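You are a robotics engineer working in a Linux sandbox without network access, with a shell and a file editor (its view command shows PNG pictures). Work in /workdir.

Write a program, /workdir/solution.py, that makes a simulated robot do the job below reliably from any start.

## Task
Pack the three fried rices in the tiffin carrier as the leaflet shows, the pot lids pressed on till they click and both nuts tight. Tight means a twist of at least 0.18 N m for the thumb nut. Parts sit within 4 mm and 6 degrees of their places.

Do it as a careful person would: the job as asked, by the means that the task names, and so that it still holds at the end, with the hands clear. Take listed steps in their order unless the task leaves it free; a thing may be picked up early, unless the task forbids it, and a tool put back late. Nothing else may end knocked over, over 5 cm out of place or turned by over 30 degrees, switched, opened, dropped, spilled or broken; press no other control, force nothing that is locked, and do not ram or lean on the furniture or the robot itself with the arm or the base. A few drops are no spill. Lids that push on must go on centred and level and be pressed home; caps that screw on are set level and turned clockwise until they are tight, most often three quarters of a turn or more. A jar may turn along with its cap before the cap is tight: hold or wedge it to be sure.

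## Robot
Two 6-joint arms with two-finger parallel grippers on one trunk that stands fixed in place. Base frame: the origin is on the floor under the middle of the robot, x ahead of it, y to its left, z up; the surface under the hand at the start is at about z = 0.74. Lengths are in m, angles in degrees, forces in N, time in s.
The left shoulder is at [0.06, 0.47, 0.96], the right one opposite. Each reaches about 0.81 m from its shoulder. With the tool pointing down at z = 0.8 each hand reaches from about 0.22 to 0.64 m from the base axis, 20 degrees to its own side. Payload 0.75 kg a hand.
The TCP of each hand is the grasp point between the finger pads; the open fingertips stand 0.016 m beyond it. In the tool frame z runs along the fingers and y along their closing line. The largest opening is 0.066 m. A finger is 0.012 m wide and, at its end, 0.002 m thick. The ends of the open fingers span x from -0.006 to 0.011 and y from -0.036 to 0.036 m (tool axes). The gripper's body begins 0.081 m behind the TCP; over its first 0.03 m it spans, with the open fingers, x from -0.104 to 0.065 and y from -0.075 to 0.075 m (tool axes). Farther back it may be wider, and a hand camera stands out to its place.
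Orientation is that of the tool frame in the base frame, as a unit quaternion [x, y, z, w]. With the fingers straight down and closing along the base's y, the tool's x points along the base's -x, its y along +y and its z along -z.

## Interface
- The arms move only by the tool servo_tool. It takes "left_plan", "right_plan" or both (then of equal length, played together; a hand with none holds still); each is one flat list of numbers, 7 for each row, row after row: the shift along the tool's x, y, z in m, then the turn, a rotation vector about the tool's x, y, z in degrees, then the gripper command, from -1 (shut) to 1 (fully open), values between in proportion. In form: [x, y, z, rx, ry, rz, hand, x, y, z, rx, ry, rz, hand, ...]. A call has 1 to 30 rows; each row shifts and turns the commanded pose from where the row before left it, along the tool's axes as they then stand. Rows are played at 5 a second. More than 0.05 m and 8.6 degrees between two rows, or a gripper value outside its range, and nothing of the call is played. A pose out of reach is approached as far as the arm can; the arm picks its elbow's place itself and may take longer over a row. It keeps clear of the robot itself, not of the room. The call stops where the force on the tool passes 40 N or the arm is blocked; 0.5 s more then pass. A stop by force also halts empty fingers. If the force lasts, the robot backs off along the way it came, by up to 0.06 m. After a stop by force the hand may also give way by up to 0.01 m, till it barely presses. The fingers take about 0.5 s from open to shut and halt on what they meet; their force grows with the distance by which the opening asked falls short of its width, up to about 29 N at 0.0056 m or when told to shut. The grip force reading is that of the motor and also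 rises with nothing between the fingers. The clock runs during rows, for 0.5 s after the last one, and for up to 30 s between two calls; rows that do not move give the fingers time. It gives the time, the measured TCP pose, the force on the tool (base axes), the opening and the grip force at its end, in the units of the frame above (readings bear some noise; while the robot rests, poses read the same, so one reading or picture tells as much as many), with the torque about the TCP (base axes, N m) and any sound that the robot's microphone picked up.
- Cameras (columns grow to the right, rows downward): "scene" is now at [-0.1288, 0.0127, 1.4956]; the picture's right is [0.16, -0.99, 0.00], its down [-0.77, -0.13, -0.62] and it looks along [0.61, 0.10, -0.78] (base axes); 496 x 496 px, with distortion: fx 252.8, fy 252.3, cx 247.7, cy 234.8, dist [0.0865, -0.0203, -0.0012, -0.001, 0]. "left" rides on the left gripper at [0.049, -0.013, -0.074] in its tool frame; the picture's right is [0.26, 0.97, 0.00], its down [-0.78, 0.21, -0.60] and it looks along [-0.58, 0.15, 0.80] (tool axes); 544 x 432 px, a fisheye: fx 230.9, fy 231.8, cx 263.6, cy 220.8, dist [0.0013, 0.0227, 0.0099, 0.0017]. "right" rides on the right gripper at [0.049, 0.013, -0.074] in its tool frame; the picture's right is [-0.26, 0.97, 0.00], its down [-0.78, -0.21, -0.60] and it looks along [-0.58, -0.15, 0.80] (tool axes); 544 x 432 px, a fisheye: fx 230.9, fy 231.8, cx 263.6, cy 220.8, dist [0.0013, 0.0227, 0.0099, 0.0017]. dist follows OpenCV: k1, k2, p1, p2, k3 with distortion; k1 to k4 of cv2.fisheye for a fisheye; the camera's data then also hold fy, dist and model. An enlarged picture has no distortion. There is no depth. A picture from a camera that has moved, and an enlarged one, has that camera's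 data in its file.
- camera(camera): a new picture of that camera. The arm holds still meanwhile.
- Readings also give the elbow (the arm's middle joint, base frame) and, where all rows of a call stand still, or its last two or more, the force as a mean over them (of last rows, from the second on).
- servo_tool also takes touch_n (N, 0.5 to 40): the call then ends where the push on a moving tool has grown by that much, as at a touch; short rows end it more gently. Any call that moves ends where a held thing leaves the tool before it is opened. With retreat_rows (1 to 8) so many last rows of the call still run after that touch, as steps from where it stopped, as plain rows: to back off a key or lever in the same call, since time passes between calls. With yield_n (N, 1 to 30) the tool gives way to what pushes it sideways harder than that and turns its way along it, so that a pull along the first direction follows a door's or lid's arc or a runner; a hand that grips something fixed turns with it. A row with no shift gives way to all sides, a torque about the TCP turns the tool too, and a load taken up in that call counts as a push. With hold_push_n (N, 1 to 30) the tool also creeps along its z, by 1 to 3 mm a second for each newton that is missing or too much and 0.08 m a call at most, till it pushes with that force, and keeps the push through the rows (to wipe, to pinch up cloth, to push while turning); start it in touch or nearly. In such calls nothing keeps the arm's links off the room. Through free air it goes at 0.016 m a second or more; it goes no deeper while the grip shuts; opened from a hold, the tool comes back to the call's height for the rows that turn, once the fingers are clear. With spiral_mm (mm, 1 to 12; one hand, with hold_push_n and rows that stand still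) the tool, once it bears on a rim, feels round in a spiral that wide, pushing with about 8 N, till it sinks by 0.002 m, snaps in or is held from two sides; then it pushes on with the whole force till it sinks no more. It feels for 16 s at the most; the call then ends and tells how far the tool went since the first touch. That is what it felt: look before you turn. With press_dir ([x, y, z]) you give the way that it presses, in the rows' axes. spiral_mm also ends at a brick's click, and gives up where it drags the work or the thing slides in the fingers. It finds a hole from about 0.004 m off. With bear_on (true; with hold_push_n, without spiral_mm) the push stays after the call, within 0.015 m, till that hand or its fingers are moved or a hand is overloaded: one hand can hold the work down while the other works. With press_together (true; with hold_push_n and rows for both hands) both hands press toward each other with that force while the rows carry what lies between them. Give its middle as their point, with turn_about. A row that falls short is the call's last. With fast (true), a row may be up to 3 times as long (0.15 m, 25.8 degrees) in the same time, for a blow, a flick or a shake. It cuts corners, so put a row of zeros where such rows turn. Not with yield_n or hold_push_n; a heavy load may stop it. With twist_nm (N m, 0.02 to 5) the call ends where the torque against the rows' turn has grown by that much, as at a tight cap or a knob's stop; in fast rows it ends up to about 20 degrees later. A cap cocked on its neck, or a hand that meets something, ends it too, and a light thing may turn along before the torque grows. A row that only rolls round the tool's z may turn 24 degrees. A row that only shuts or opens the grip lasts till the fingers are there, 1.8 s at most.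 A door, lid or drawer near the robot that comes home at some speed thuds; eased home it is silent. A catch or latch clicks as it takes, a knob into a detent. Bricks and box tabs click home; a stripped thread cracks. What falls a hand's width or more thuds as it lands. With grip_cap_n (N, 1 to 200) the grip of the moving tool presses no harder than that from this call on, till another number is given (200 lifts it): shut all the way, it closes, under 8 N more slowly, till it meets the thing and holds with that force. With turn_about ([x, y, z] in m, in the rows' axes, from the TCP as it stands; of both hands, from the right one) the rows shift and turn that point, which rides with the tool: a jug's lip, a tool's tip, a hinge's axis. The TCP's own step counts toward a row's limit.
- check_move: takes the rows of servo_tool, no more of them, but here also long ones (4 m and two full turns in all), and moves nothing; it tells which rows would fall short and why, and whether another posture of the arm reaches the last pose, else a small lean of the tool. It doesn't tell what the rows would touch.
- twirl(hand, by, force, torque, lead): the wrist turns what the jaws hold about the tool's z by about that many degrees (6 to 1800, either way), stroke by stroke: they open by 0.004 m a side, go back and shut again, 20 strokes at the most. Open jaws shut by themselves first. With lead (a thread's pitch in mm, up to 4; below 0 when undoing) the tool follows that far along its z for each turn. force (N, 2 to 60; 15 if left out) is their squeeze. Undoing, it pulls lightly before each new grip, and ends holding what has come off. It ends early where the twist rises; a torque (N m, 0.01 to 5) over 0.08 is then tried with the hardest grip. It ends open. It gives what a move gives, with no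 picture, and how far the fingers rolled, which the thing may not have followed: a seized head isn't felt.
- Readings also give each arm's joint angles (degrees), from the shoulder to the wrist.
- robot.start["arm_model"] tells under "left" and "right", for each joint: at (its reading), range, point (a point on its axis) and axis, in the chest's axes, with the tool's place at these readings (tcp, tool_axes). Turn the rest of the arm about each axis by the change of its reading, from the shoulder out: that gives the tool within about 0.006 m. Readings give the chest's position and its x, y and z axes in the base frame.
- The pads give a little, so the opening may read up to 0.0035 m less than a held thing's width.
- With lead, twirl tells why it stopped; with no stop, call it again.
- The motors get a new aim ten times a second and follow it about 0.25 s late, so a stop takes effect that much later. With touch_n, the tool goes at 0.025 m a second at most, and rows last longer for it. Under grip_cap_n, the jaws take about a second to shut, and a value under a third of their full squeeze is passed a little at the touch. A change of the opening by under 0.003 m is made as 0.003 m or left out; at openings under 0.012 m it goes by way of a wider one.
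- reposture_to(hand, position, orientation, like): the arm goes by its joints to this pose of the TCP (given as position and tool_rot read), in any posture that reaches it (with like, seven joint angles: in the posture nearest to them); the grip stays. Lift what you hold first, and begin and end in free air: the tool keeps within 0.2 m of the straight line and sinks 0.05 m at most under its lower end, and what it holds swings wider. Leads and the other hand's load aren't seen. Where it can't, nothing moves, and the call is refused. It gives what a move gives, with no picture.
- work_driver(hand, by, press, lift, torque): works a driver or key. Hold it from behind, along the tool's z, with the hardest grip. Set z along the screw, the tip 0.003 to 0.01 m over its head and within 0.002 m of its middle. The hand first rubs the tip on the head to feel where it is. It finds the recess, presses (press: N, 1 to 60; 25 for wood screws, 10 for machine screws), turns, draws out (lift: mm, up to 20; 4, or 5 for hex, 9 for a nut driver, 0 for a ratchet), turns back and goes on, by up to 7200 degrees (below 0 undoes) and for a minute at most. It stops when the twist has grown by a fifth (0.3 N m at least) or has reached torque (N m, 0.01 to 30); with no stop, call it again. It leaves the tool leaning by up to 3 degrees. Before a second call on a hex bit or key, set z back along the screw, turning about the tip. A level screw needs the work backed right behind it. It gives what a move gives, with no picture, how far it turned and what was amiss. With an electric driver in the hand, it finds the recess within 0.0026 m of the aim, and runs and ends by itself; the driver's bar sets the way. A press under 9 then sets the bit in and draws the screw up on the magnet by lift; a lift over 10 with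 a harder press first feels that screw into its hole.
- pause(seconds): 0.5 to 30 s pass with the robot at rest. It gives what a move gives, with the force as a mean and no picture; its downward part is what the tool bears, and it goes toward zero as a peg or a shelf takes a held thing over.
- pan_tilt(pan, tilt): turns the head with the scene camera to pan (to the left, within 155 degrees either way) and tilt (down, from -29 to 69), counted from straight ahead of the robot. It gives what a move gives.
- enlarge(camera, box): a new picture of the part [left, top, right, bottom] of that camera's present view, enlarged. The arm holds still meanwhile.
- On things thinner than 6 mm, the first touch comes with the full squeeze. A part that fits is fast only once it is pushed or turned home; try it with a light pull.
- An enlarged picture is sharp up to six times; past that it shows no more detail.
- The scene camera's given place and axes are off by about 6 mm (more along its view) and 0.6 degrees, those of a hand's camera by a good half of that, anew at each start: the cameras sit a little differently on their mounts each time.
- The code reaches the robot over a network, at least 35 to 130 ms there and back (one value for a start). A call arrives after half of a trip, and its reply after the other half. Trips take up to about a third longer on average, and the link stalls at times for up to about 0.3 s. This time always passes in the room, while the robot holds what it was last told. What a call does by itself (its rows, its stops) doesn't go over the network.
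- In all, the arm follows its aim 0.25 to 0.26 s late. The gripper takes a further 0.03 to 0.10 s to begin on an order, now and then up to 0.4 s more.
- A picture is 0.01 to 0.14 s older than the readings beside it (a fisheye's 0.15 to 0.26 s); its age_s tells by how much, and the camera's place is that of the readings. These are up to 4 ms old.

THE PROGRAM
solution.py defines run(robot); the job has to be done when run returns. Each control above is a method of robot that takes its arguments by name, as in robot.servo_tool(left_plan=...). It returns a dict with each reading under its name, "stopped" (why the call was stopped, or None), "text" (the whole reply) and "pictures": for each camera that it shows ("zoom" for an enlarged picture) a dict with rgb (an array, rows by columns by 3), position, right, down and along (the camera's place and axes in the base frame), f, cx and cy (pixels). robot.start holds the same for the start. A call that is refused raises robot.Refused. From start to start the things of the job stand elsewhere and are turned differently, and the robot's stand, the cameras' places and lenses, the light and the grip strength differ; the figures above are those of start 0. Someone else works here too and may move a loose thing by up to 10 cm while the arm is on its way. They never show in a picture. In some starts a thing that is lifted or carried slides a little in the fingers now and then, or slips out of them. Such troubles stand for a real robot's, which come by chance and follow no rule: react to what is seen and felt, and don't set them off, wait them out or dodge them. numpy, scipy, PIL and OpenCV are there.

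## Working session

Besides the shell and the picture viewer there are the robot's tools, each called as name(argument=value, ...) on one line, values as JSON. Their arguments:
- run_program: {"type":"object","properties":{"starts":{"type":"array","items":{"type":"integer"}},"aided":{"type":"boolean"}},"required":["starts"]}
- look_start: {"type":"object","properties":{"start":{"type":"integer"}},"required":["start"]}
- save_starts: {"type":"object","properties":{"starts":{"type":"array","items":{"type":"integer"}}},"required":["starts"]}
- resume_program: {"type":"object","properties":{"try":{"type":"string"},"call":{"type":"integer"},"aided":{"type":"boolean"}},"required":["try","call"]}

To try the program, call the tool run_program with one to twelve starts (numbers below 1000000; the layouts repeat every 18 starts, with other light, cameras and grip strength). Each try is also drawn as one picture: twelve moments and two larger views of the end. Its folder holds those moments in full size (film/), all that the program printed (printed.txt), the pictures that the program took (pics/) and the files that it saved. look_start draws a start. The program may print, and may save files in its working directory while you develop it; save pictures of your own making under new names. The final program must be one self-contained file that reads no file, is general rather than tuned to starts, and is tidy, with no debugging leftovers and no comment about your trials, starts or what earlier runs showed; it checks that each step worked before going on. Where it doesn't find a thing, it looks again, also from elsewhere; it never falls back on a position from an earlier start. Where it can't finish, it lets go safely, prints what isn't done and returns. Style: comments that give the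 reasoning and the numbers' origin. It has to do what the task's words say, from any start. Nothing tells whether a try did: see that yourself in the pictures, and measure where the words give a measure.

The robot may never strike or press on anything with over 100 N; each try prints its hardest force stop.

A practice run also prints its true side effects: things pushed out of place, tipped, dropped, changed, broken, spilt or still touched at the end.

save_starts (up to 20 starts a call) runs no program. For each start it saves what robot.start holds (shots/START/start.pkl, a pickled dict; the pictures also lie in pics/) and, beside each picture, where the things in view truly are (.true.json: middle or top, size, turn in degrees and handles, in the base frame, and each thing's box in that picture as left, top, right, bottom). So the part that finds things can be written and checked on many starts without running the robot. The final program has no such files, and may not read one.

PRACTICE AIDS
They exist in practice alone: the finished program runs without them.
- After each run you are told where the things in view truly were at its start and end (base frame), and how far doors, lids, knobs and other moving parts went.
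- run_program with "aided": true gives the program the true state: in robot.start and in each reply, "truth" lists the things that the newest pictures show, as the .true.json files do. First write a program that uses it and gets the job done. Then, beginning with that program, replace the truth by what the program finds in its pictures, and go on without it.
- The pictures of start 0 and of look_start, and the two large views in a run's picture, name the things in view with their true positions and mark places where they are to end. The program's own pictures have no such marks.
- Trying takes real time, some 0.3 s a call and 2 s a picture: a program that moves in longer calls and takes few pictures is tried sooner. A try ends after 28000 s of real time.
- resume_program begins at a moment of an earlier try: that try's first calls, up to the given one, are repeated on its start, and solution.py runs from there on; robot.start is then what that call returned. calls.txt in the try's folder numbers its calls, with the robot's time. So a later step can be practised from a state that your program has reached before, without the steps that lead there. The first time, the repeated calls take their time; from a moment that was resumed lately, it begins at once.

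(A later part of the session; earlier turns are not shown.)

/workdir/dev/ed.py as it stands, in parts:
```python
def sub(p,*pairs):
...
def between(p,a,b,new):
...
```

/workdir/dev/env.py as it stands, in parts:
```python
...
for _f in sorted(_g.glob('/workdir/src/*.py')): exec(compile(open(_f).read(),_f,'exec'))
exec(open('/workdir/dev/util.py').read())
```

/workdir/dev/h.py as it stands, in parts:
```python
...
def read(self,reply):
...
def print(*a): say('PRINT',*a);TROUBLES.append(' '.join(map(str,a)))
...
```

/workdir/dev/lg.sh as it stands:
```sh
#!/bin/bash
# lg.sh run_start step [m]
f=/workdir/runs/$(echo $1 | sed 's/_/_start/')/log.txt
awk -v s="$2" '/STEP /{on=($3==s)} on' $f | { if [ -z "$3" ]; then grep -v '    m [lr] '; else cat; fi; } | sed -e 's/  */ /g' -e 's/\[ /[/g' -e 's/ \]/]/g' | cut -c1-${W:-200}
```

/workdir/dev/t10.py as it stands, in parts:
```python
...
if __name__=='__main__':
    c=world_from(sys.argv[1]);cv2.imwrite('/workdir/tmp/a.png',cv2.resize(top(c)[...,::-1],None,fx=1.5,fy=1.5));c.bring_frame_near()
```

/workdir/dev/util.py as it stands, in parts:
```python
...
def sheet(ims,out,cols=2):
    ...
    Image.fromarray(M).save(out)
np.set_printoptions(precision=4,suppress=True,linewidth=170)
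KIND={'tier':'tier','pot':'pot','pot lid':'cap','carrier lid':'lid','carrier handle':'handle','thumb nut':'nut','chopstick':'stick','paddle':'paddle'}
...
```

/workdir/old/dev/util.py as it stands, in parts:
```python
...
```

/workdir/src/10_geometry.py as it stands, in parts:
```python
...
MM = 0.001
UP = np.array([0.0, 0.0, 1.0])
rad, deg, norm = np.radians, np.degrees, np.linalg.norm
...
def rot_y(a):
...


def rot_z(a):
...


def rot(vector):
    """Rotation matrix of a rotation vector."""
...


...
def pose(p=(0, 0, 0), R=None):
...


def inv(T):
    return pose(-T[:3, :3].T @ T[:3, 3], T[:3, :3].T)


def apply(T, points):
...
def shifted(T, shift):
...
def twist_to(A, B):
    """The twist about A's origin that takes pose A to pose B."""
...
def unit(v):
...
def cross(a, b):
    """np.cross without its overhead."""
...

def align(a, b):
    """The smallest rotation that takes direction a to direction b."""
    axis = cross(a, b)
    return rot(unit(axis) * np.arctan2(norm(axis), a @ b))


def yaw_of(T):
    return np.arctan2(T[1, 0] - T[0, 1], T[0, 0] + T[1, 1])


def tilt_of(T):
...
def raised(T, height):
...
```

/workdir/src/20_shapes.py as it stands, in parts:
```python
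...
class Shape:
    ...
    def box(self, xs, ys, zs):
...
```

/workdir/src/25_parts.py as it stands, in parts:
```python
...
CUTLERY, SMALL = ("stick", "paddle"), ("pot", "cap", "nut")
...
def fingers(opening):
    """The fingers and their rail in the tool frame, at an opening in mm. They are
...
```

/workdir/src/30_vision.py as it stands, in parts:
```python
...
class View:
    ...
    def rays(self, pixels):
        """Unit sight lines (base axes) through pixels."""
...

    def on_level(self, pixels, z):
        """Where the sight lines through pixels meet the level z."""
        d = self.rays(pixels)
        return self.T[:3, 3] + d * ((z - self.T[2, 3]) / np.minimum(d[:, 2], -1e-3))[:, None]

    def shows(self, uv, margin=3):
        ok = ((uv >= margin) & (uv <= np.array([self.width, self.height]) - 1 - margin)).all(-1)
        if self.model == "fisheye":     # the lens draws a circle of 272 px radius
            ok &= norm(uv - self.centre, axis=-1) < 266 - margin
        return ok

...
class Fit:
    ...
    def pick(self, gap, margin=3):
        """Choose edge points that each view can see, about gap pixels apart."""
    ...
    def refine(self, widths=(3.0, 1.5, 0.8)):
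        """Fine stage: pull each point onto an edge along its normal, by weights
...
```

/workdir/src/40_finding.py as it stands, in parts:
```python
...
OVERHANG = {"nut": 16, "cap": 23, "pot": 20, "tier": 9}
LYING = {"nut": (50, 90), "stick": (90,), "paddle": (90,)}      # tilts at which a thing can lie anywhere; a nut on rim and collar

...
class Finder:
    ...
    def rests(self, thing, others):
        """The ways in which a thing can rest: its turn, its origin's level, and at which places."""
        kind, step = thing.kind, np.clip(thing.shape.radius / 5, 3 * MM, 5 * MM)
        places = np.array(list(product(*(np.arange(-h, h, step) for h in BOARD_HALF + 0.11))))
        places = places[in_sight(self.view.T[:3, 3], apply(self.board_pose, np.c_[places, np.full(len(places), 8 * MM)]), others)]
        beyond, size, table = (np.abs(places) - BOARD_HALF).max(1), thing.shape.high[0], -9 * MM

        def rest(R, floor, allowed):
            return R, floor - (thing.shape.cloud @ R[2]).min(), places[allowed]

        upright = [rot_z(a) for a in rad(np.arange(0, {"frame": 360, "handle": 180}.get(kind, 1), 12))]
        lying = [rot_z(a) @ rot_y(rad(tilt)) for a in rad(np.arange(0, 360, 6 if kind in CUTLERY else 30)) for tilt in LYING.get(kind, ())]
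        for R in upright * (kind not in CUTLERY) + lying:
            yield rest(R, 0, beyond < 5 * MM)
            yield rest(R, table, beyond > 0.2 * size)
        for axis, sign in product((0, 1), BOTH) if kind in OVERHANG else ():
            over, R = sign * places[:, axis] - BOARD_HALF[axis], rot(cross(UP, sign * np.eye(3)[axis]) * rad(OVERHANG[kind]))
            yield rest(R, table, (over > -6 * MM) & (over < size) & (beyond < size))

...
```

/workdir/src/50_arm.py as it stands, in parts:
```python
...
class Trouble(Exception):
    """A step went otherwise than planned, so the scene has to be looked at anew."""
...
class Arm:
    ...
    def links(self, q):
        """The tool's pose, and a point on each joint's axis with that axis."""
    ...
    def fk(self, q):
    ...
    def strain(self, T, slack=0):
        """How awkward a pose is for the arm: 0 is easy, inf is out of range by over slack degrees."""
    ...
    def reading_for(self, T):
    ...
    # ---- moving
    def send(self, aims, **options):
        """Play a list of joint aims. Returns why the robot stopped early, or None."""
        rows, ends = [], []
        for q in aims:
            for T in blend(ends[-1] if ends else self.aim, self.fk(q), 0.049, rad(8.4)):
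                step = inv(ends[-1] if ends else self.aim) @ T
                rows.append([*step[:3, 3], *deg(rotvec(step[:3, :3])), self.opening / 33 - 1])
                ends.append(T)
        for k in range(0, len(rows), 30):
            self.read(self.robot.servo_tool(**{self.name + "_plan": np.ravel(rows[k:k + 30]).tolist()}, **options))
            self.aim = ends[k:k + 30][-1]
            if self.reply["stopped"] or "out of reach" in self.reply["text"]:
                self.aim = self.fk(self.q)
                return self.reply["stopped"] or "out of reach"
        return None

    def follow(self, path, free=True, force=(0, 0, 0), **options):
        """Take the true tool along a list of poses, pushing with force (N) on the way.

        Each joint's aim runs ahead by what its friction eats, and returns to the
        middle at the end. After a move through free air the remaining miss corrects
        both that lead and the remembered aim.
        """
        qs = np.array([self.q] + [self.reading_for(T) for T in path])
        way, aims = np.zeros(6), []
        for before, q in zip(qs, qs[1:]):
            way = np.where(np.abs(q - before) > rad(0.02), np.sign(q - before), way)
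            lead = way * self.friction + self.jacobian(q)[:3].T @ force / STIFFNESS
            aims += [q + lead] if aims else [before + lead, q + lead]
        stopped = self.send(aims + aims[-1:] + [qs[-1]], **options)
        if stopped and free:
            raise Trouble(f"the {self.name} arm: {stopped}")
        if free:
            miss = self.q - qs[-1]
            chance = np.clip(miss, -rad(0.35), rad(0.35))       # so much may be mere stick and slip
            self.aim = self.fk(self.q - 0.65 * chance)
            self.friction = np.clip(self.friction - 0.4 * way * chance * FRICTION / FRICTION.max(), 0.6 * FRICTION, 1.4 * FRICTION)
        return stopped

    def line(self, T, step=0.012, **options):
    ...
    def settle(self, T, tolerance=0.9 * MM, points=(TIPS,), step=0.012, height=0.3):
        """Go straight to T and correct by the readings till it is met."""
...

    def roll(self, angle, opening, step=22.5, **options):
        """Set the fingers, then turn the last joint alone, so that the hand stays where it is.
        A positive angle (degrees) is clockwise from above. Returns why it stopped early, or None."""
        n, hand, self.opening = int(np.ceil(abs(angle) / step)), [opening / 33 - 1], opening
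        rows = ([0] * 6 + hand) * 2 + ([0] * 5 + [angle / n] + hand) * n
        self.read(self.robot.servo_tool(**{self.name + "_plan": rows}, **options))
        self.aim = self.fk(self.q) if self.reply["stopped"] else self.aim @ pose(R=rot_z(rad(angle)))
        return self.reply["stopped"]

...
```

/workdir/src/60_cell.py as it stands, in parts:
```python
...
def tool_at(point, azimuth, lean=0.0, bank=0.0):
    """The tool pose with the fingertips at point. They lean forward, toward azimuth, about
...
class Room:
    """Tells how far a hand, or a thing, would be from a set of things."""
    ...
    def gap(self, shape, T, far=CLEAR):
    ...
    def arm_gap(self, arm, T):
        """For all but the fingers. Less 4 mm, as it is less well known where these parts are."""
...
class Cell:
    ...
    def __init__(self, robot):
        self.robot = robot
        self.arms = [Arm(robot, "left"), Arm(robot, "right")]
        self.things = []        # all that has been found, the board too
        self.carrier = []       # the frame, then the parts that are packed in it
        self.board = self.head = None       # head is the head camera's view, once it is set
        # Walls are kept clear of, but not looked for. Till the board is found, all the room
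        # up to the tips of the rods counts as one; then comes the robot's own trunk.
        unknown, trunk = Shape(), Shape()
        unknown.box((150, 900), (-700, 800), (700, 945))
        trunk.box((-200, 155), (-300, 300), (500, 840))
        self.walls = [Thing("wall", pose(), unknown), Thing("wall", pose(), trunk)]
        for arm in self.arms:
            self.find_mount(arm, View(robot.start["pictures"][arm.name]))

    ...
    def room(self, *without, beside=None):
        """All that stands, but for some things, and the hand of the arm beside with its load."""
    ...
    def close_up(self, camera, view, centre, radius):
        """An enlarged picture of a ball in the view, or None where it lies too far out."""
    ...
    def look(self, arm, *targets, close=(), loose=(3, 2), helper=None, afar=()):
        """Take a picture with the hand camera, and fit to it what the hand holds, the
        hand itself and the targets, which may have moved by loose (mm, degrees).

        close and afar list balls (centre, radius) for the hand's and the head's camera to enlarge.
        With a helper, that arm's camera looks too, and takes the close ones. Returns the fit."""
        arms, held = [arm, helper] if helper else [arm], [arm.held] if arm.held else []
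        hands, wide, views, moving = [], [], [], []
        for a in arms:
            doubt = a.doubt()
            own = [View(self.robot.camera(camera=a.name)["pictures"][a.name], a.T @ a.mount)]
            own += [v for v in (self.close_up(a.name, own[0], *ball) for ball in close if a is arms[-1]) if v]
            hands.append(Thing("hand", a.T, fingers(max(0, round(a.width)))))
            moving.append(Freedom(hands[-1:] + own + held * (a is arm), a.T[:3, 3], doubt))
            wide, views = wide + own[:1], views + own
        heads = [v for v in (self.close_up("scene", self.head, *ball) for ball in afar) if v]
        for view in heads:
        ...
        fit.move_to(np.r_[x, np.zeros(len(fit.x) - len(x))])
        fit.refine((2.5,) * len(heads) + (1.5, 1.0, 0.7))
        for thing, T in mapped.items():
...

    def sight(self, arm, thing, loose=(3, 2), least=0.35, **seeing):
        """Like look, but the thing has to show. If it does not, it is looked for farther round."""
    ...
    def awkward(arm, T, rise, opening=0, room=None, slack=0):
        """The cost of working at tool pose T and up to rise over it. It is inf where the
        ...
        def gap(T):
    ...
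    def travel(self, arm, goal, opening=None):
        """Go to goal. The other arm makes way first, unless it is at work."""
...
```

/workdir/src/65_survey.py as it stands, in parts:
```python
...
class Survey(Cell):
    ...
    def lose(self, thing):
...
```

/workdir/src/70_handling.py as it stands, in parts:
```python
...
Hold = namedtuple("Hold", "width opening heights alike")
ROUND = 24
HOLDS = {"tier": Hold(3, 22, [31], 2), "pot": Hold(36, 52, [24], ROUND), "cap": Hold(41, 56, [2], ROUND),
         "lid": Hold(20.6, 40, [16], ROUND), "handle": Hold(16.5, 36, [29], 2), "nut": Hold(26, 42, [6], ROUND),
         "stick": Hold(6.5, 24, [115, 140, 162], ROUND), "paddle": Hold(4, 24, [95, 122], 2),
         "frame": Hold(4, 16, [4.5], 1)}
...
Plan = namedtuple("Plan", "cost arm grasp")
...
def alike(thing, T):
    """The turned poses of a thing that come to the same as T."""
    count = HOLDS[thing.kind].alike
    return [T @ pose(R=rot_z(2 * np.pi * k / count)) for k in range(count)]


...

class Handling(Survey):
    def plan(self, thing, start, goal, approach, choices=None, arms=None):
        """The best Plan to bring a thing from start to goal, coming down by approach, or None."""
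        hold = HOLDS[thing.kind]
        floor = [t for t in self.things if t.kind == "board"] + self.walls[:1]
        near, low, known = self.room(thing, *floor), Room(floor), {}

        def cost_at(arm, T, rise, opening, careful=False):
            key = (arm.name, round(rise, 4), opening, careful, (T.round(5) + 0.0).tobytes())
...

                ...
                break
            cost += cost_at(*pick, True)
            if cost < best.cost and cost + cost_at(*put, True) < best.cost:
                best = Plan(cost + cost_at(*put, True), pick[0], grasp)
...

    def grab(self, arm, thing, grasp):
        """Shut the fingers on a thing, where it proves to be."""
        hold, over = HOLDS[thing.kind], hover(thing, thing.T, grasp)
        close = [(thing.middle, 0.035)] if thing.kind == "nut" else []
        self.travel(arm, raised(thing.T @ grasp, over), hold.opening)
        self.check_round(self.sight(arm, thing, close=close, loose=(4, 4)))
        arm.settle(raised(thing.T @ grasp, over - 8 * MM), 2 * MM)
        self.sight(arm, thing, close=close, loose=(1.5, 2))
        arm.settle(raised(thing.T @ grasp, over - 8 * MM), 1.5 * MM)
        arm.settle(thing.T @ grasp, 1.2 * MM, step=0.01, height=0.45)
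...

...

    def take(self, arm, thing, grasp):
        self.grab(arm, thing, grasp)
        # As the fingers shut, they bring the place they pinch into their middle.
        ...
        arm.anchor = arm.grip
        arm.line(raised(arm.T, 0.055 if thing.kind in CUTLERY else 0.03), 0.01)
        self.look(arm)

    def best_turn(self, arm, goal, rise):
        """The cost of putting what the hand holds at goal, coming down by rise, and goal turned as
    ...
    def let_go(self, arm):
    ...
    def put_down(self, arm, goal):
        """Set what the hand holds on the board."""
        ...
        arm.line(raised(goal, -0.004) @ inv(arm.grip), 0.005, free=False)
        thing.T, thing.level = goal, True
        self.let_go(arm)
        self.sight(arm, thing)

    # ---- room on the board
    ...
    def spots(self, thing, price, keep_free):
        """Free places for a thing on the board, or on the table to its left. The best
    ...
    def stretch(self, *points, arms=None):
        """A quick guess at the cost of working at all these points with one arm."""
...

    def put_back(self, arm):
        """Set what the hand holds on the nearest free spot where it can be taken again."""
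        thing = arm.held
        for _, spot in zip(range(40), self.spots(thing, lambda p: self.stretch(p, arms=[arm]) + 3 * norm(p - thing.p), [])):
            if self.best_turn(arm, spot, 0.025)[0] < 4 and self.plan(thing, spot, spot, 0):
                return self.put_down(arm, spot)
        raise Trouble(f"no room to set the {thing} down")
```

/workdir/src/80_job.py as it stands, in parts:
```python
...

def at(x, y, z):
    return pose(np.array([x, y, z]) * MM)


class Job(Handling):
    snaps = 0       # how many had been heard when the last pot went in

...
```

```bash
cd /workdir; python - <<'E'
exec(open('dev/util.py').read().replace('np.set_print','import numpy as np;np.set_print'))
import cv2
ims=[]
for f in('014_start147/pics/029_right','014_start147/pics/030_zoom','014_start59/pics/029_right','014_start59/pics/030_zoom'):
    a=np.array(Image.open(f'runs/{f}.png').convert('RGB'));a=(255*(a/255)**.7).astype(np.uint8);ims.append(cv2.resize(a,(int(a.shape[1]*400/a.shape[0]),400)))
sheet(ims,'tmp/a.png',2)
E
```

```text
(no output)
```

View /workdir/tmp/a.png

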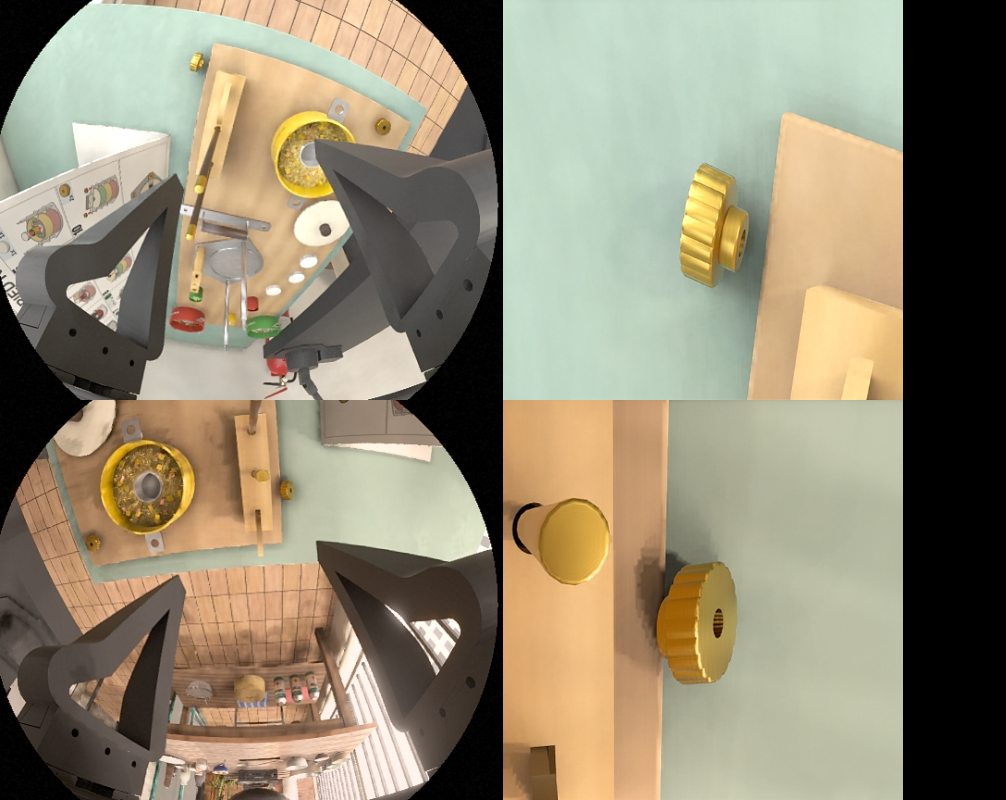

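```bash
cd /workdir; for d in runs/013_start{36,37,38,40,42,43,45,47,48,51,59,129} runs/014_*; do echo "${d#runs/}: $(awk '/STEP /{s=$3} (s<13||s>14) && (/PRINT/||/thud/){sub(/^\[[0-9]*\] */,"");sub(/PRINT /,"");if($0!=p && $0!~/Not done|packed/)printf "%s; ",substr($0,1,80);p=$0} /SLID/&&(s<13||s>14){n++} END{print " slid",n+0}' $d/log.txt 2>/dev/null)"; done | cut -c1-330; grep 'STEP' runs/013_start47/log.txt | awk '{printf "%s%s ",$1,$3}'
```

```text
013_start36: the yellow pot's lid: the cap is not seen where it was;  slid 1
013_start37:  slid 0
013_start38:  slid 0
013_start40:  slid 0
013_start42:  slid 0
013_start43:  slid 0
013_start45:  slid 0
013_start47:  slid 0
013_start48:  slid 0
013_start51:  slid 0
013_start59:  slid 0
013_start129: the red tier: the red tier is not seen where it was;  slid 0
014_start147: the red pot: the left arm: out of reach;  slid 0
014_start37:  slid 0
014_start38:  slid 0
014_start40: the yellow pot: the yellow pot is not seen where it was;  slid 0
014_start42: bringing the frame within reach: the cap is not seen where it was;  slid 0
014_start43: the yellow pot's lid: the left arm: out of reach;  slid 0
014_start45:  slid 1
014_start48:  slid 0
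014_start51:  slid 0
014_start59: bringing the frame within reach: no room for the frame within reach;  slid 0
[0]0 [77]1 [230]2 [303]3 [345]4 [399]5 [479]6 [583]7 [655]8 [737]9 [786]10 [845]11 [901]12 [988]13 [1619]14 [2003]15 [2089]16 [2182]17 
```

```bash
cd /workdir; W=230 dev/lg.sh 014_48 13 | grep ' L[0-9]' | head -7; W=230 dev/lg.sh 013_47 15 | grep ' L[0-9]' | head -7;  cat src/20_shapes.py | sed -n 1,135p
```

```text
[797] L96 r sc0.67 d[-1.8 -0.8 -0.5][0. -0.2 -0.1] | nut 0.55/306 [0.1 -0.2 1.8] y-0.1 t44.2
[800] L97 r sc0.66 d[-0.3 0.3 0.2][-0.1 -0.3 0.1] | nut 0.56/301 [0. 0.2 -0.6] y-0.0 t43.9
[808] L98 r sc0.79 d[0.5 0.5 -0.][0.1 -0. -0.] | held 0.58/50 [7.6 -0. 3.1] [0.6 -6. -0.3] @[-182.7 -202.2 24.8] t38.0
[813] L99 r sc0.69 d[-0.8 2.9 0.8][-0.1 0.1 0.1] | held 0.60/50 [13.9 -0.3 2.4] [0.9 -8. -0.8] SLID @[-156.4 -34.7 23.9] t1.9
[820] L100 r sc0.72 d[0.5 0.4 0.2][0.1 0.2 0.] | nut 0.64/67 [2. -3.1 0.1] y0.0 t0.0
[839] L101 l sc0.49 d[-1.3 0.1 -0.4][-0.1 -0.4 0.] | nut 0.48/265 [-0.3 -2.9 1.2] y-0.1 t0.1
[844] L102 l sc0.50 d[0.2 0.2 -0.8][-0.1 -0. 0.2] | nut 0.49/315 [-0.3 0.6 -0.3] y0.1 t0.2
[2017] L181 r sc0.77 d[-0.6 1.5 -1.4][-0.4 0.1 -0.1] | stick 0.87/74 [-1.5 -0. 1.5] y-0.0 t0.2
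[2017] L182 r sc0.78 d[0.1 0.2 0.2][-0. -0. -0.] | stick 0.87/74 [-0.2 -0.1 0.1] y-0.0 t0.2
[2027] L183 r sc0.80 d[-0.3 -0.1 -0.][-0. -0.1 0.] | held 0.88/93 [0. 0.6 0.3] [0.2 -0.3 -0.1] @[252.5 -203.8 58.7] t0.7
[2045] L184 r sc0.58 d[2.6 3.5 3.6][0.1 0. 0.5] | frame 0.59/455 [1.1 1.4 -1.1] y-0.2 t0.9 | held 0.80/165 [0.3 0.3 -0.2] [0. 0.5 -0.2] @[86.9 35.2 93.6] t0.6
[2055] L185 r sc0.54 d[-0.7 -1.7 -1.9][-0.2 0.4 -0.1] | frame 0.37/441 [-0.1 0.5 -0.3] y-0.7 t1.2 | held 0.74/203 [2.1 0.1 -1.3] [-0. -0. -0.1] @[81.9 30. 72.8] t0.8
[2073] L186 r sc0.55 d[-0.6 -1. 0.4][-0.1 -0. -0.2] | frame 0.36/437 [-0.1 0.4 -0.5] y-0.2 t1.5 | held 0.81/175 [3.3 0.2 -0.5] [0. -0.5 -0.1] @[81.2 30.8 64.3] t1.5
[2089] L187 r sc0.64 d[0. -0.2 0.3][0. -0.1 -0.1] | stick 0.77/85 [0.9 2.4 0.2] y-0.0 t3.0
# ---------------------------------------------------------------- shapes
class Shape:
    """A rigid thing as a few primitives in its own frame. They are given in mm and kept in m.

    It knows its edges (to find it in pictures), what it hides from a camera,
    and the distance to its solid (to keep the hands clear of it).
    """

    def __init__(self, step=1.0):
        self.step = step * MM
        self.points, self.tangents, self.cloud = np.zeros((3, 0, 3))
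        self.cones, self.tubes, self.boxes, self.hulls = [], [], [], []

    def _edge(self, points, tangents):
        self.points = np.vstack([self.points, points * MM])
        self.tangents = np.vstack([self.tangents, unit(tangents)])

    def _solid(self, points):
        self.cloud = np.vstack([self.cloud, np.array(points) * MM])
        self.low, self.high = self.cloud.min(0), self.cloud.max(0)
        self.middle, self.radius = (self.low + self.high) / 2, norm(self.high - self.low) / 2

    def line(self, *corners):
        for a, b in zip(np.array(corners, float), np.array(corners[1:], float)):
            n = max(2, int(norm(b - a) * MM / self.step))
            self._edge(a + np.outer((np.arange(n) + 0.5) / n, b - a), np.tile(b - a, (n, 1)))

    def circle(self, r, z, at=(0, 0), arc=(0, 2 * np.pi)):
        span = arc[1] - arc[0]
        n = max(int(r * MM * span / self.step), int(span * 5), 2)
        a = arc[0] + span * (np.arange(n) + 0.5) / n
        c, s = np.cos(a), np.sin(a)
        self._edge(np.c_[at[0] + r * c, at[1] + r * s, np.full(n, z)], np.c_[-s, c, 0 * a])

    def outline(self, circles, z):
        """A belt round circles (x, y, r), which are listed anticlockwise."""
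        normals = []
        for (x0, y0, r0), (x1, y1, r1) in zip(circles, circles[1:] + circles[:1]):
            normals.append(np.arctan2(y1 - y0, x1 - x0) - np.arccos((r0 - r1) / np.hypot(x1 - x0, y1 - y0)))
            self.line([x0, y0, z] + r0 * heading(normals[-1]), [x1, y1, z] + r1 * heading(normals[-1]))
        for (x, y, r), a, b in zip(circles, np.roll(normals, 1), normals):
            self.circle(r, z, (x, y), (a, a + (b - a) % (2 * np.pi)))

    def sides(self, r0, z0, r1, z1, at=(0, 0)):
        """The two outlines of an upright cone; they move with the viewpoint."""
        self.cones.append((r0 * MM, z0 * MM, r1 * MM, z1 * MM, np.array(at) * MM))

    def tube(self, r, z0, z1, at=(0, 0), bore=0.0):
        self.tubes.append((r * MM, z0 * MM, z1 * MM, np.array(at) * MM, bore * MM))
        turns = np.linspace(0, 2 * np.pi, 4 * int(r / 5 + 1), endpoint=False)
        levels = np.linspace(z0, z1, 2 + int((z1 - z0) / max(10, r)))
        self._solid([[*at, z] + r * heading(a) for a in turns for z in levels])

    def cylinder(self, r, z0, z1, at=(0, 0)):
        self.circle(r, z0, at)
        self.circle(r, z1, at)
        self.sides(r, z0, r, z1, at)
        self.tube(r, z0, z1, at)

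    def box(self, xs, ys, zs):
        low, high = np.sort([xs, ys, zs]).T
        self.boxes.append((low * MM, high * MM))
        grid = np.array(list(product(*(np.linspace(a, b, min(2 + int((b - a) / 12), 14)) for a, b in zip(low, high)))))
        self._solid(grid[((grid == low) | (grid == high)).sum(1) >= 2])

    def hull(self, corners):
        self.hulls.append(np.unique(ConvexHull(np.array(corners) * MM).equations.round(6), axis=0))
        self._solid(corners)

    def edges(self, eye):
        """Edge points and their tangents as seen from eye (own frame)."""
        P, D = [self.points], [self.tangents]
        for r0, z0, r1, z1, at in self.cones:
            v = eye[:2] - at
            r_eye = r0 + (r1 - r0) * (eye[2] - z0) / (z1 - z0)
            if norm(v) <= abs(r_eye) * 1.02:
                continue
            n = max(3, int(abs(z1 - z0) / self.step))
            for sign in (-1, 1):
                u = heading(np.arctan2(v[1], v[0]) + sign * np.arccos(r_eye / norm(v)))
                a, b = np.r_[at, z0] + r0 * u, np.r_[at, z1] + r1 * u
                P.append(a + np.outer((np.arange(n) + 0.5) / n, b - a))
                D.append(np.tile(unit(b - a), (n, 1)))
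        return np.vstack(P), np.vstack(D)

    def hides(self, points, eye, slack):
        """Which sight lines from points to eye (own frame) pass through the solid,
        made smaller by slack so that a thing does not hide its own edges."""
        d = eye - points
        d[np.abs(d) < 1e-9] = 1e-9
        hidden = np.zeros(len(points), bool)

        def slab(low, high, p, d):
            t0, t1 = (low - p) / d, (high - p) / d
            return np.maximum(np.minimum(t0, t1).max(1), 0), np.minimum(np.maximum(t0, t1).min(1), 1)

        t0, t1 = slab(self.low + min(slack, 0), self.high - min(slack, 0), points, d)
        near = np.flatnonzero(t0 < t1)
        if not len(near):
            return hidden
        p, d = points[near], d[near]
        hit = np.zeros(len(near), bool)
        for low, high in self.boxes:
            t0, t1 = slab(low + slack, high - slack, p, d)
            hit |= t0 < t1
        a = (d[:, :2] ** 2).sum(1)
        for r, z0, z1, at, bore in self.tubes:
            t0, t1 = slab(z0 + slack, z1 - slack, p[:, 2:], d[:, 2:])
            o = p[:, :2] - at
            closest = np.clip(-(o * d[:, :2]).sum(1) / a, t0, t1)
            r_at = [norm(o + t[:, None] * d[:, :2], axis=1) for t in (closest, t0, t1)]
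            hit |= (t0 < t1) & (r_at[0] < r - slack) & (np.maximum(r_at[1], r_at[2]) > bore + slack)
        for planes in self.hulls:
            rate = d @ planes[:, :3].T
            t = -(p @ planes[:, :3].T + planes[:, 3] + slack) / np.where(rate == 0, 1e-12, rate)
            hit |= np.where(rate < 0, t, 0).max(1).clip(0) < np.where(rate >= 0, t, 1).min(1).clip(max=1)
        hidden[near] = hit
        return hidden

    def distance(self, p):
        """Signed distance from points (own frame) to the solid."""
        best = np.full(len(p), np.inf)

        def outside(gaps):
            return norm(np.maximum(gaps, 0), axis=1) + np.minimum(gaps.max(1), 0)

        for low, high in self.boxes:
            best = np.minimum(best, outside(np.maximum(low - p, p - high)))
        for r, z0, z1, at, bore in self.tubes:
            rho = np.hypot(p[:, 0] - at[0], p[:, 1] - at[1])
            side = np.maximum(rho - r, bore - rho) if bore else rho - r
            best = np.minimum(best, outside(np.c_[side, np.maximum(z0 - p[:, 2], p[:, 2] - z1)]))
        for planes in self.hulls:
            best = np.minimum(best, (p @ planes[:, :3].T + planes[:, 3]).max(1))
        return best
```

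```bash
cd /workdir; W=260 dev/lg.sh 014_48 13 | grep ' L[0-9]' | sed -n 8,12p; python - <<'E'
from PIL import Image
ims=[Image.open(f'/workdir/runs/014_start48/L{n}.jpg') for n in (105,106)]
w,h=ims[0].size;print(w,h)
M=Image.new('RGB',(w-707,2*h))
for k,i in enumerate(ims): M.paste(i.crop((707,0,w,h)),(0,k*h))
M.save('/workdir/tmp/a.png')
E
```

```text
[852] L103 l sc0.59 d[0. -0.1 1.][0.1 0. 0.] | held 0.74/66 [-0.3 -0.3 -0.9] [0.1 -2.6 -0.] @[-151.9 -48.7 23.5] t3.3
[857] L104 l sc0.59 d[1. -2.2 1.][0.6 0.3 0.1] | frame 0.53/204 [0.3 -1.8 -0.5] y-0.1 t0.2 | held 0.49/327 [0.3 0.5 1.] [2.4 -1.5 -0.1] @[-0.2 77.4 208.8] t3.2
[862] L105 l sc0.58 d[-0. 1. 0.4][-0.1 -0.1 -0.1] | frame 0.53/178 [0.1 0.3 -0.] y0.1 t0.2 | held 0.50/326 [0.3 0.5 1.] [2.7 -1.5 0.] @[0.3 76.7 196.9] t0.6
[869] L106 l sc0.58 d[0.2 -0.2 -0.4][-0.1 0.1 -0.1] | frame 0.57/170 [0.4 -0.2 -0.2] y0.1 t0.2 | held 0.50/320 [0.6 0.9 0.9] [4.9 -3.7 -0.1] @[-1.4 75.7 185.2] t3.1
[877] L107 l sc0.59 d[0.7 -0.2 -0.7][0.1 0.2 -0.2] | frame 0.52/181 [0.1 0. -0.6] y0.2 t0.3 | held 0.52/316 [0.6 0.9 0.8] [4.8 -3.4 -0.] @[0.5 75.8 195.6] t0.5
2059 707
```

View /workdir/tmp/a.png

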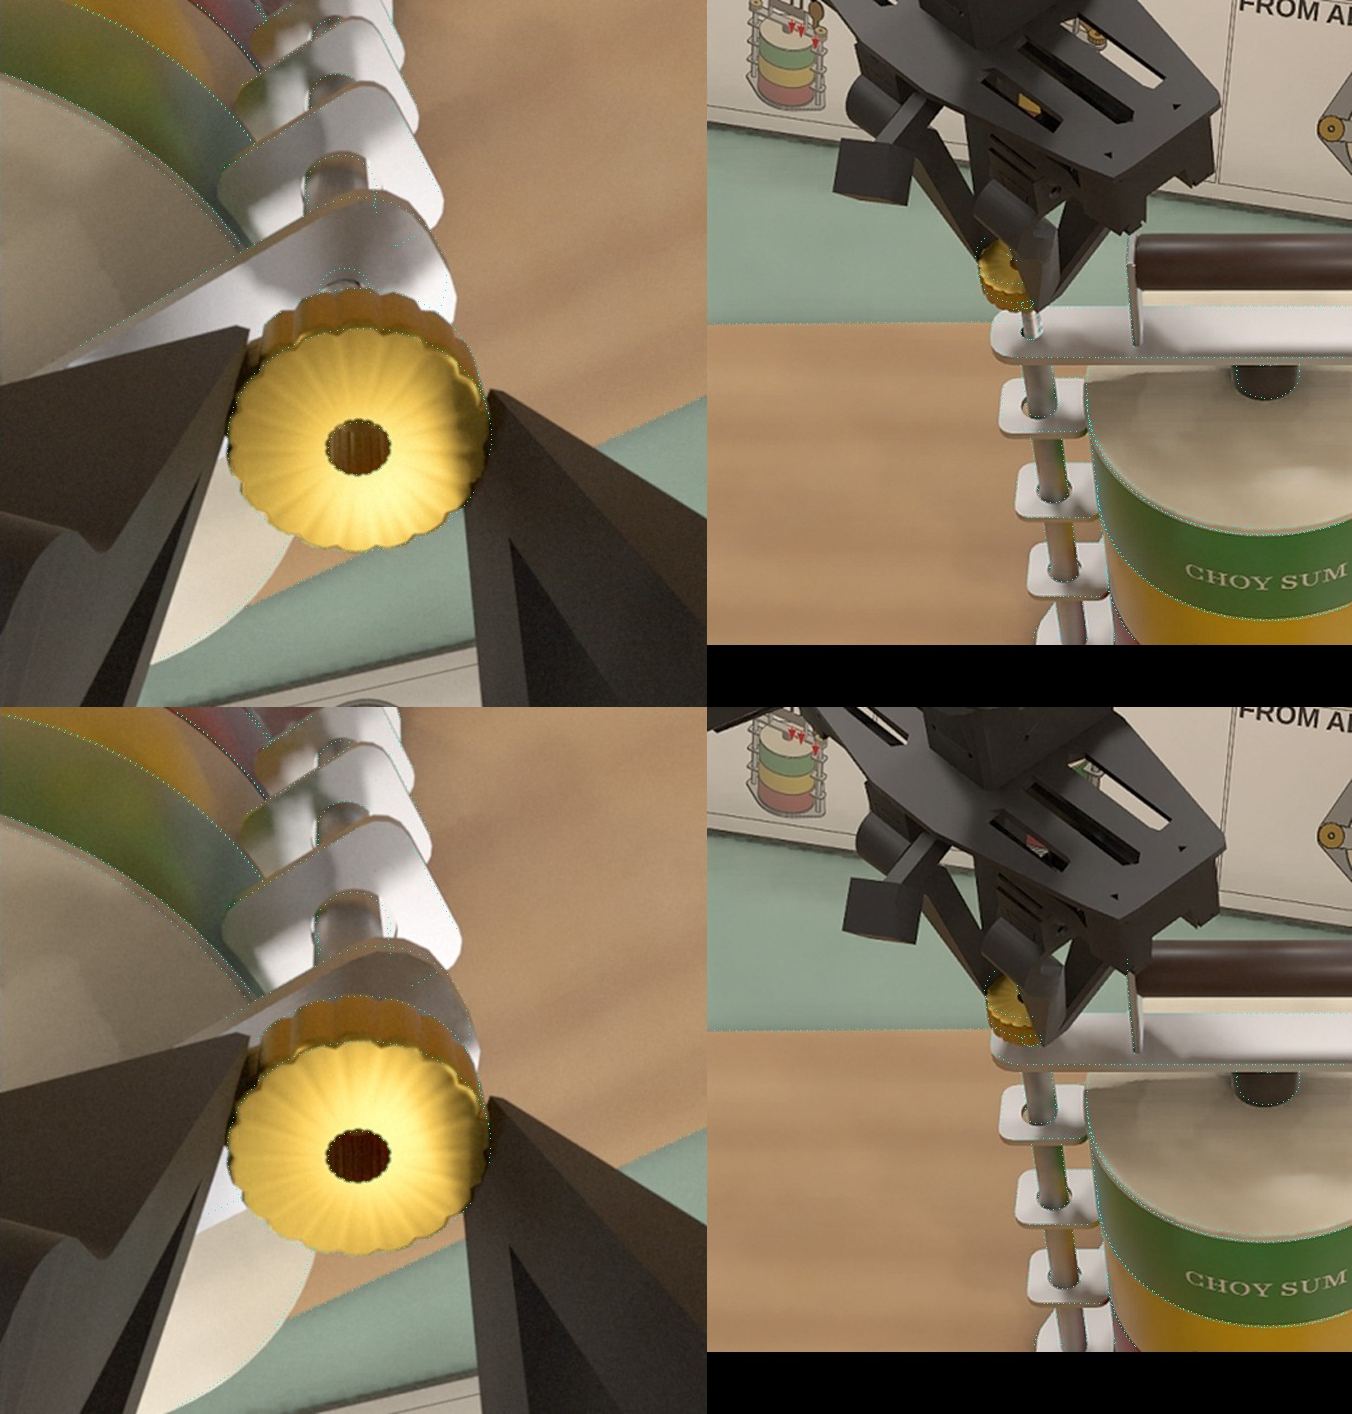

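```bash
cd /workdir; cp -r src old/src_ctx7; cat dev/ed.py; cat > tmp/e1.py <<'E'
exec(open('dev/ed.py').read())
sub('src/50_arm.py',
('''    def follow(self, path, free=True, force=(0, 0, 0), **options):
        """Take the true tool along a list of poses, pushing with force (N) on the way.
''','''    def follow(self, path, **options):
        """Take the true tool along a list of poses."""
        return self.drive([self.reading_for(T) for T in path], **options)

    def drive(self, readings, free=True, force=(0, 0, 0)):
        """Take the joints through a list of readings, pushing with force (N) on the way.
'''),
("qs = np.array([self.q] + [self.reading_for(T) for T in path])","qs = np.array([self.q, *readings])"),
("self.send(aims + aims[-1:] + [qs[-1]], **options)","self.send(aims + aims[-1:] + [qs[-1]])"),
("def send(self, aims, **options):","def send(self, aims):"),
('''.tolist()}, **options))
            self.aim = ends''','''.tolist()}))
            self.aim = ends'''),
('''    def roll(self, angle''','''    def nudge(self, shift, free=True):
        """Shift what an upright hand holds by some millimetres, more finely than line can.

        Near the shoulder's level the shoulder joint moves it straight up and down, and two wrist
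        joints with little friction move it sideways. The other joints stay stuck as they are."""
        goal, joints = self.held.p + shift, [1, 3, 4]
        for _ in range(3 if free else 1):
            _, points, axes = self.links(self.q)
            ways, q = cross(axes, apply(self.fk(self.q), self.grip[:3, 3]) - points), self.q.copy()
            rest = goal - self.held.p
            if abs(rest[2]) < MM:
                if norm(rest[:2]) < 0.2 * MM:
                    break
                rest[2] = 0
            q[joints] += np.linalg.solve(ways[joints].T, rest)
            q[1] = q[1] if rest[2] else self.q[1]
            self.drive(np.linspace(self.q, q, 4)[1:], free)

    def roll(self, angle'''))
sub('src/60_cell.py',
("trunk.box((-200, 155), (-300, 300), (500, 840))","trunk.box((-200, 180), (-300, 300), (500, 862))"),
("own += [v for v in (self.close_up(a.name, own[0], *ball) for ball in close if a is arms[-1]) if v]",
 "own += [v for v in (self.close_up(a.name, own[0], *ball) for ball in close) if v]"),
("With a helper, that arm's camera looks too, and takes the close ones. Returns the fit.","With a helper, that arm's camera looks too. Returns the fit."),
("fit.refine((2.5,) * len(heads) + (1.5, 1.0, 0.7))","fit.refine((3.5, 2.3) * bool(helper) + (2.5,) * len(heads) + (1.5, 1.0, 0.7))"))
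sub('src/10_geometry.py',('''def align(a, b):
    """The smallest rotation that takes direction a to direction b."""
    axis = cross(a, b)
    return rot(unit(axis) * np.arctan2(norm(axis), a @ b))
''','''def align(a, b):
    """The smallest rotation that takes direction a to direction b."""
    axis = cross(a, b)
    return rot(unit(axis) * np.arctan2(norm(axis), a @ b))
'''))
between('src/30_vision.py','    def on_level(','    def shows(','')
sub('src/40_finding.py',
('''LYING = {"nut": (50, 90), "stick": (90,), "paddle": (90,)}      # tilts at which a thing can lie anywhere; a nut on rim and collar''',
'''# The tilts at which a thing can lie anywhere: a nut on rim and collar, on its rim, or on its head.
LYING = {"nut": (48, 90, 180), "stick": (90,), "paddle": (90,)}'''),
('''        lying = [rot_z(a) @ rot_y(rad(tilt)) for a in rad(np.arange(0, 360, 6 if kind in CUTLERY else 30)) for tilt in LYING.get(kind, ())]
''','''        lying = [rot_z(a) @ rot_y(rad(tilt)) for tilt in LYING.get(kind, ())
                 for a in rad(np.arange(0, 360 if tilt < 180 else 1, 6 if kind in CUTLERY else 30))]
'''),
("yield rest(R, table, beyond > 0.2 * size)","yield rest(R, table, beyond > (0.85 if R[2, 2] == 1 else 0.2) * size)"))
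E
python tmp/e1.py; grep -n "options" src/50_arm.py; grep -n "rays\|touch_n\|twist_nm" src/*.py
```

```text
def sub(p,*pairs):
    p='/workdir/'+p;s=open(p).read()
    for a,b in pairs:
        assert s.count(a)==1,(p,a,s.count(a))
        s=s.replace(a,b)
    open(p,'w').write(s)
def between(p,a,b,new):
    p='/workdir/'+p;s=open(p).read();i=s.index(a);j=s.index(b,i) if b else len(s);open(p,'w').write(s[:i]+new+s[j:])
157:    def follow(self, path, **options):
159:        return self.drive([self.reading_for(T) for T in path], **options)
184:    def line(self, T, step=0.012, **options):
185:        return self.follow(blend(self.T, T, step), **options)
217:    def roll(self, angle, opening, step=22.5, **options):
222:        self.read(self.robot.servo_tool(**{self.name + "_plan": rows}, **options))
src/30_vision.py:41:    def rays(self, pixels):
src/80_job.py:341:                stopped = arm.roll(90, NUT_LIGHT, twist_nm=0.12)
```

```bash
cd /workdir; cat > tmp/e2.py <<'E'
exec(open('dev/ed.py').read())
between('src/30_vision.py','    def rays(','    def shows(','')
between('src/10_geometry.py','def align(','def yaw_of(','')
between('src/50_arm.py','''        goal, joints = self.held.p + shift''','    def roll(','''        goal = self.held.p + shift
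        for _ in range(3 if free else 1):
            rest, q = goal - self.held.p, self.q.copy()
            T, points, axes = self.links(q)
            ways = cross(axes, apply(T, self.grip[:3, 3]) - points)
            if abs(rest[2]) > 1.2 * MM:
                q[[1, 3, 4]] += np.linalg.solve(ways[[1, 3, 4]].T, rest)
            elif norm(rest[:2]) > 0.2 * MM:
                q[[3, 4]] += np.linalg.solve(ways[[3, 4], :2].T, rest[:2])
            else:
                break
            self.drive(np.linspace(self.q, q, 4)[1:], free)

''')
sub('src/70_handling.py',
('''    """The turned poses of a thing that come to the same as T."""
    count = HOLDS[thing.kind].alike
    return [T @ pose(R=rot_z(2 * np.pi * k / count)) for k in range(count)]''',
'''    """The poses of a thing, turned about the vertical, that come to the same as T."""
    count = HOLDS[thing.kind].alike
    return [pose(T[:3, 3], rot_z(2 * np.pi * k / count) @ T[:3, :3]) for k in range(count)]'''),
('''class Handling(Survey):
''','''class Handling(Survey):
    used = ()       # the tool poses of the present step's grasps

    def staleness(self, T):
        """A thing that still lies where it was grasped before was not got that way, so other ways are preferred."""
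        return 1.5 * sum(norm(twist_to(U, T) * [1, 1, 1, 0.03, 0.03, 0.03]) < 0.018 for U in self.used)

'''),
('''            cost += cost_at(*pick, True)
''','''            cost += cost_at(*pick, True) + self.staleness(pick[1])
'''),
('''    def grab(self, arm, thing, grasp):
        """Shut the fingers on a thing, where it proves to be."""''','''    def grab(self, arm, thing, grasp, side=UP):
        """Come from one side and shut the fingers on a thing, where it proves to be."""'''),
('''        self.travel(arm, raised(thing.T @ grasp, over), hold.opening)
''','''        self.used += (thing.T @ grasp,)
        self.travel(arm, shifted(thing.T @ grasp, side * over), hold.opening)
'''),
('''        arm.settle(raised(thing.T @ grasp, over - 8 * MM), 2 * MM)''','''        arm.settle(shifted(thing.T @ grasp, side * (over - 8 * MM)), 2 * MM)'''),
('''        arm.settle(raised(thing.T @ grasp, over - 8 * MM), 1.5 * MM)''','''        arm.settle(shifted(thing.T @ grasp, side * (over - 8 * MM)), 1.5 * MM)'''),
('''    def take(self, arm, thing, grasp):
        self.grab(arm, thing, grasp)''','''    def take(self, arm, thing, grasp, side=UP):
        self.grab(arm, thing, grasp, side)'''),
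('''        arm.line(raised(arm.T, 0.055 if thing.kind in CUTLERY else 0.03), 0.01)''','''        arm.line(shifted(arm.T, side * (0.055 if thing.kind in CUTLERY else 0.03)), 0.01)'''),
('''        thing.T, thing.level = goal, True
        self.let_go(arm)
        self.sight(arm, thing)
''','''        thing.T, thing.level = goal, tilt_of(goal) < rad(1)
        self.let_go(arm)
        if thing.level:
            self.sight(arm, thing)
        else:
            self.lose(thing)    # it topples over, one way or the other
'''),
('"nut": Hold(26, 42, [6], ROUND)','"nut": Hold(26, 36, [6], ROUND)'))
between('src/70_handling.py','    def put_back(',None,'''    def put_back(self, arm):
        """Set what the hand holds on the nearest free spot where it can be taken again. A nut is set as
        nearly upright as the hand can lean before its camera, or the mount behind, meets the board."""
        thing, rest = arm.held, pose()
        lean = np.arctan2(-arm.grip[0, 2], -arm.grip[2, 2])
        if thing.kind == "nut" and not rad(-33) < lean < rad(43):
            R = rot_y(np.pi - np.clip(lean, rad(-33), rad(43))) @ arm.grip[:3, :3]
            rest = pose(-UP * (thing.shape.cloud @ R[2]).min(), R)
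        for _, spot in zip(range(40), self.spots(thing, lambda p: self.stretch(p, arms=[arm]) + 3 * norm(p - thing.p), [])):
            if self.best_turn(arm, spot @ rest, 0.025)[0] < 3 and self.plan(thing, spot, spot, 0):
                return self.put_down(arm, spot @ rest)
        raise Trouble(f"no room to set the {thing} down")

    def turn_up(self, nut):
        """Bring a nut that lies on its side or head nearer to upright. It may lie in a
        tight spot, so its rim is pinched from any direction, coming in along the fingers."""
        opening, floor = HOLDS["nut"].opening, [self.board, self.walls[0]]
        near, low, options = self.room(nut, *floor), Room(floor), []
        for turn, lean, skew, depth in product(rad(range(0, 360, 15)), rad(range(-180, 180, 12)), rad([0, -12, 12]), (4, 1)):
            grasp = tool_at(UP * 9.75 * MM, turn, lean, skew) @ at(0, 0, depth)     # the tips go past the rim's middle by depth
            T = nut.T @ grasp
            cost = abs(lean) + 3 * T[2, 1] ** 2 + 15 * skew ** 2 + 1 / depth + self.staleness(T)
            options += [(cost + arm.strain(T, 5), arm, grasp) for arm in self.arms if T[2, 2] < -0.55]
        best = Plan(np.inf, None, None)
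        for cost, arm, grasp in sorted(options, key=lambda o: o[0]):
            if cost >= best.cost:
                break
            way = [nut.T @ grasp @ at(0, 0, -back) for back in (0, 18, 36)]
            if all(low.gap(fingers(opening), T) > -2 * MM and low.arm_gap(arm, T) > 2 * MM for T in way):
                cost += max(self.awkward(arm, T, 0, opening, near, reach=5) - arm.strain(way[0], 5) for T in way)
                best = min(best, Plan(cost, arm, grasp), key=lambda plan: plan.cost)
        if not best.arm:
            raise Trouble("the nut lies where no hand can get at it")
        self.take(best.arm, nut, best.grasp, -(nut.T @ best.grasp)[:3, 2])
        self.put_back(best.arm)
''')
sub('src/80_job.py',('''def at(x, y, z):
    return pose(np.array([x, y, z]) * MM)


''',''))
sub('src/10_geometry.py',('''def inv(T):''','''def at(x, y, z):
    """A pose without a turn, from mm."""
    return pose(np.array([x, y, z]) * MM)


def inv(T):'''))
E
python tmp/e2.py; grep -n "\bat\b" src/*.py | grep -v '#\|"""\|at(' | head -30
```

```text
src/20_shapes.py:28:    def circle(self, r, z, at=(0, 0), arc=(0, 2 * np.pi)):
src/20_shapes.py:33:        self._edge(np.c_[at[0] + r * c, at[1] + r * s, np.full(n, z)], np.c_[-s, c, 0 * a])
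src/20_shapes.py:44:    def sides(self, r0, z0, r1, z1, at=(0, 0)):
src/20_shapes.py:46:        self.cones.append((r0 * MM, z0 * MM, r1 * MM, z1 * MM, np.array(at) * MM))
src/20_shapes.py:48:    def tube(self, r, z0, z1, at=(0, 0), bore=0.0):
src/20_shapes.py:49:        self.tubes.append((r * MM, z0 * MM, z1 * MM, np.array(at) * MM, bore * MM))
src/20_shapes.py:52:        self._solid([[*at, z] + r * heading(a) for a in turns for z in levels])
src/20_shapes.py:54:    def cylinder(self, r, z0, z1, at=(0, 0)):
src/20_shapes.py:55:        self.circle(r, z0, at)
src/20_shapes.py:56:        self.circle(r, z1, at)
src/20_shapes.py:57:        self.sides(r, z0, r, z1, at)
src/20_shapes.py:58:        self.tube(r, z0, z1, at)
src/20_shapes.py:73:        for r0, z0, r1, z1, at in self.cones:
src/20_shapes.py:74:            v = eye[:2] - at
src/20_shapes.py:81:                a, b = np.r_[at, z0] + r0 * u, np.r_[at, z1] + r1 * u
src/20_shapes.py:107:        for r, z0, z1, at, bore in self.tubes:
src/20_shapes.py:109:            o = p[:, :2] - at
src/20_shapes.py:129:        for r, z0, z1, at, bore in self.tubes:
src/20_shapes.py:130:            rho = np.hypot(p[:, 0] - at[0], p[:, 1] - at[1])
src/25_parts.py:57:        at = (0, k * ROD)
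src/25_parts.py:58:        s.tube(15, 0, 3.7, at)
src/25_parts.py:59:        s.cylinder(5, 4, 171, at)
src/25_parts.py:61:        s.circle(1.9, 188, at)
src/25_parts.py:62:        s.tube(2.9, 171, 187.5, at)
src/30_vision.py:183:                at = (X.astype(np.float32) @ J.reshape(-1, len(self.x)).T.astype(np.float32)
src/30_vision.py:185:                u, v = at[:, 0::2].clip(0, view.width - 1), at[:, 1::2].clip(0, view.height - 1)
src/50_arm.py:87:        gravity = sum(9.8 * m * (np.arange(6) <= last) * cross(at - points, axes)[:, 2] for m, last, at in masses)
src/50_arm.py:165:        middle at the end. After a move through free air the remaining miss corrects
src/70_handling.py:248:            raise Trouble("the nut lies where no hand can get at it")
```

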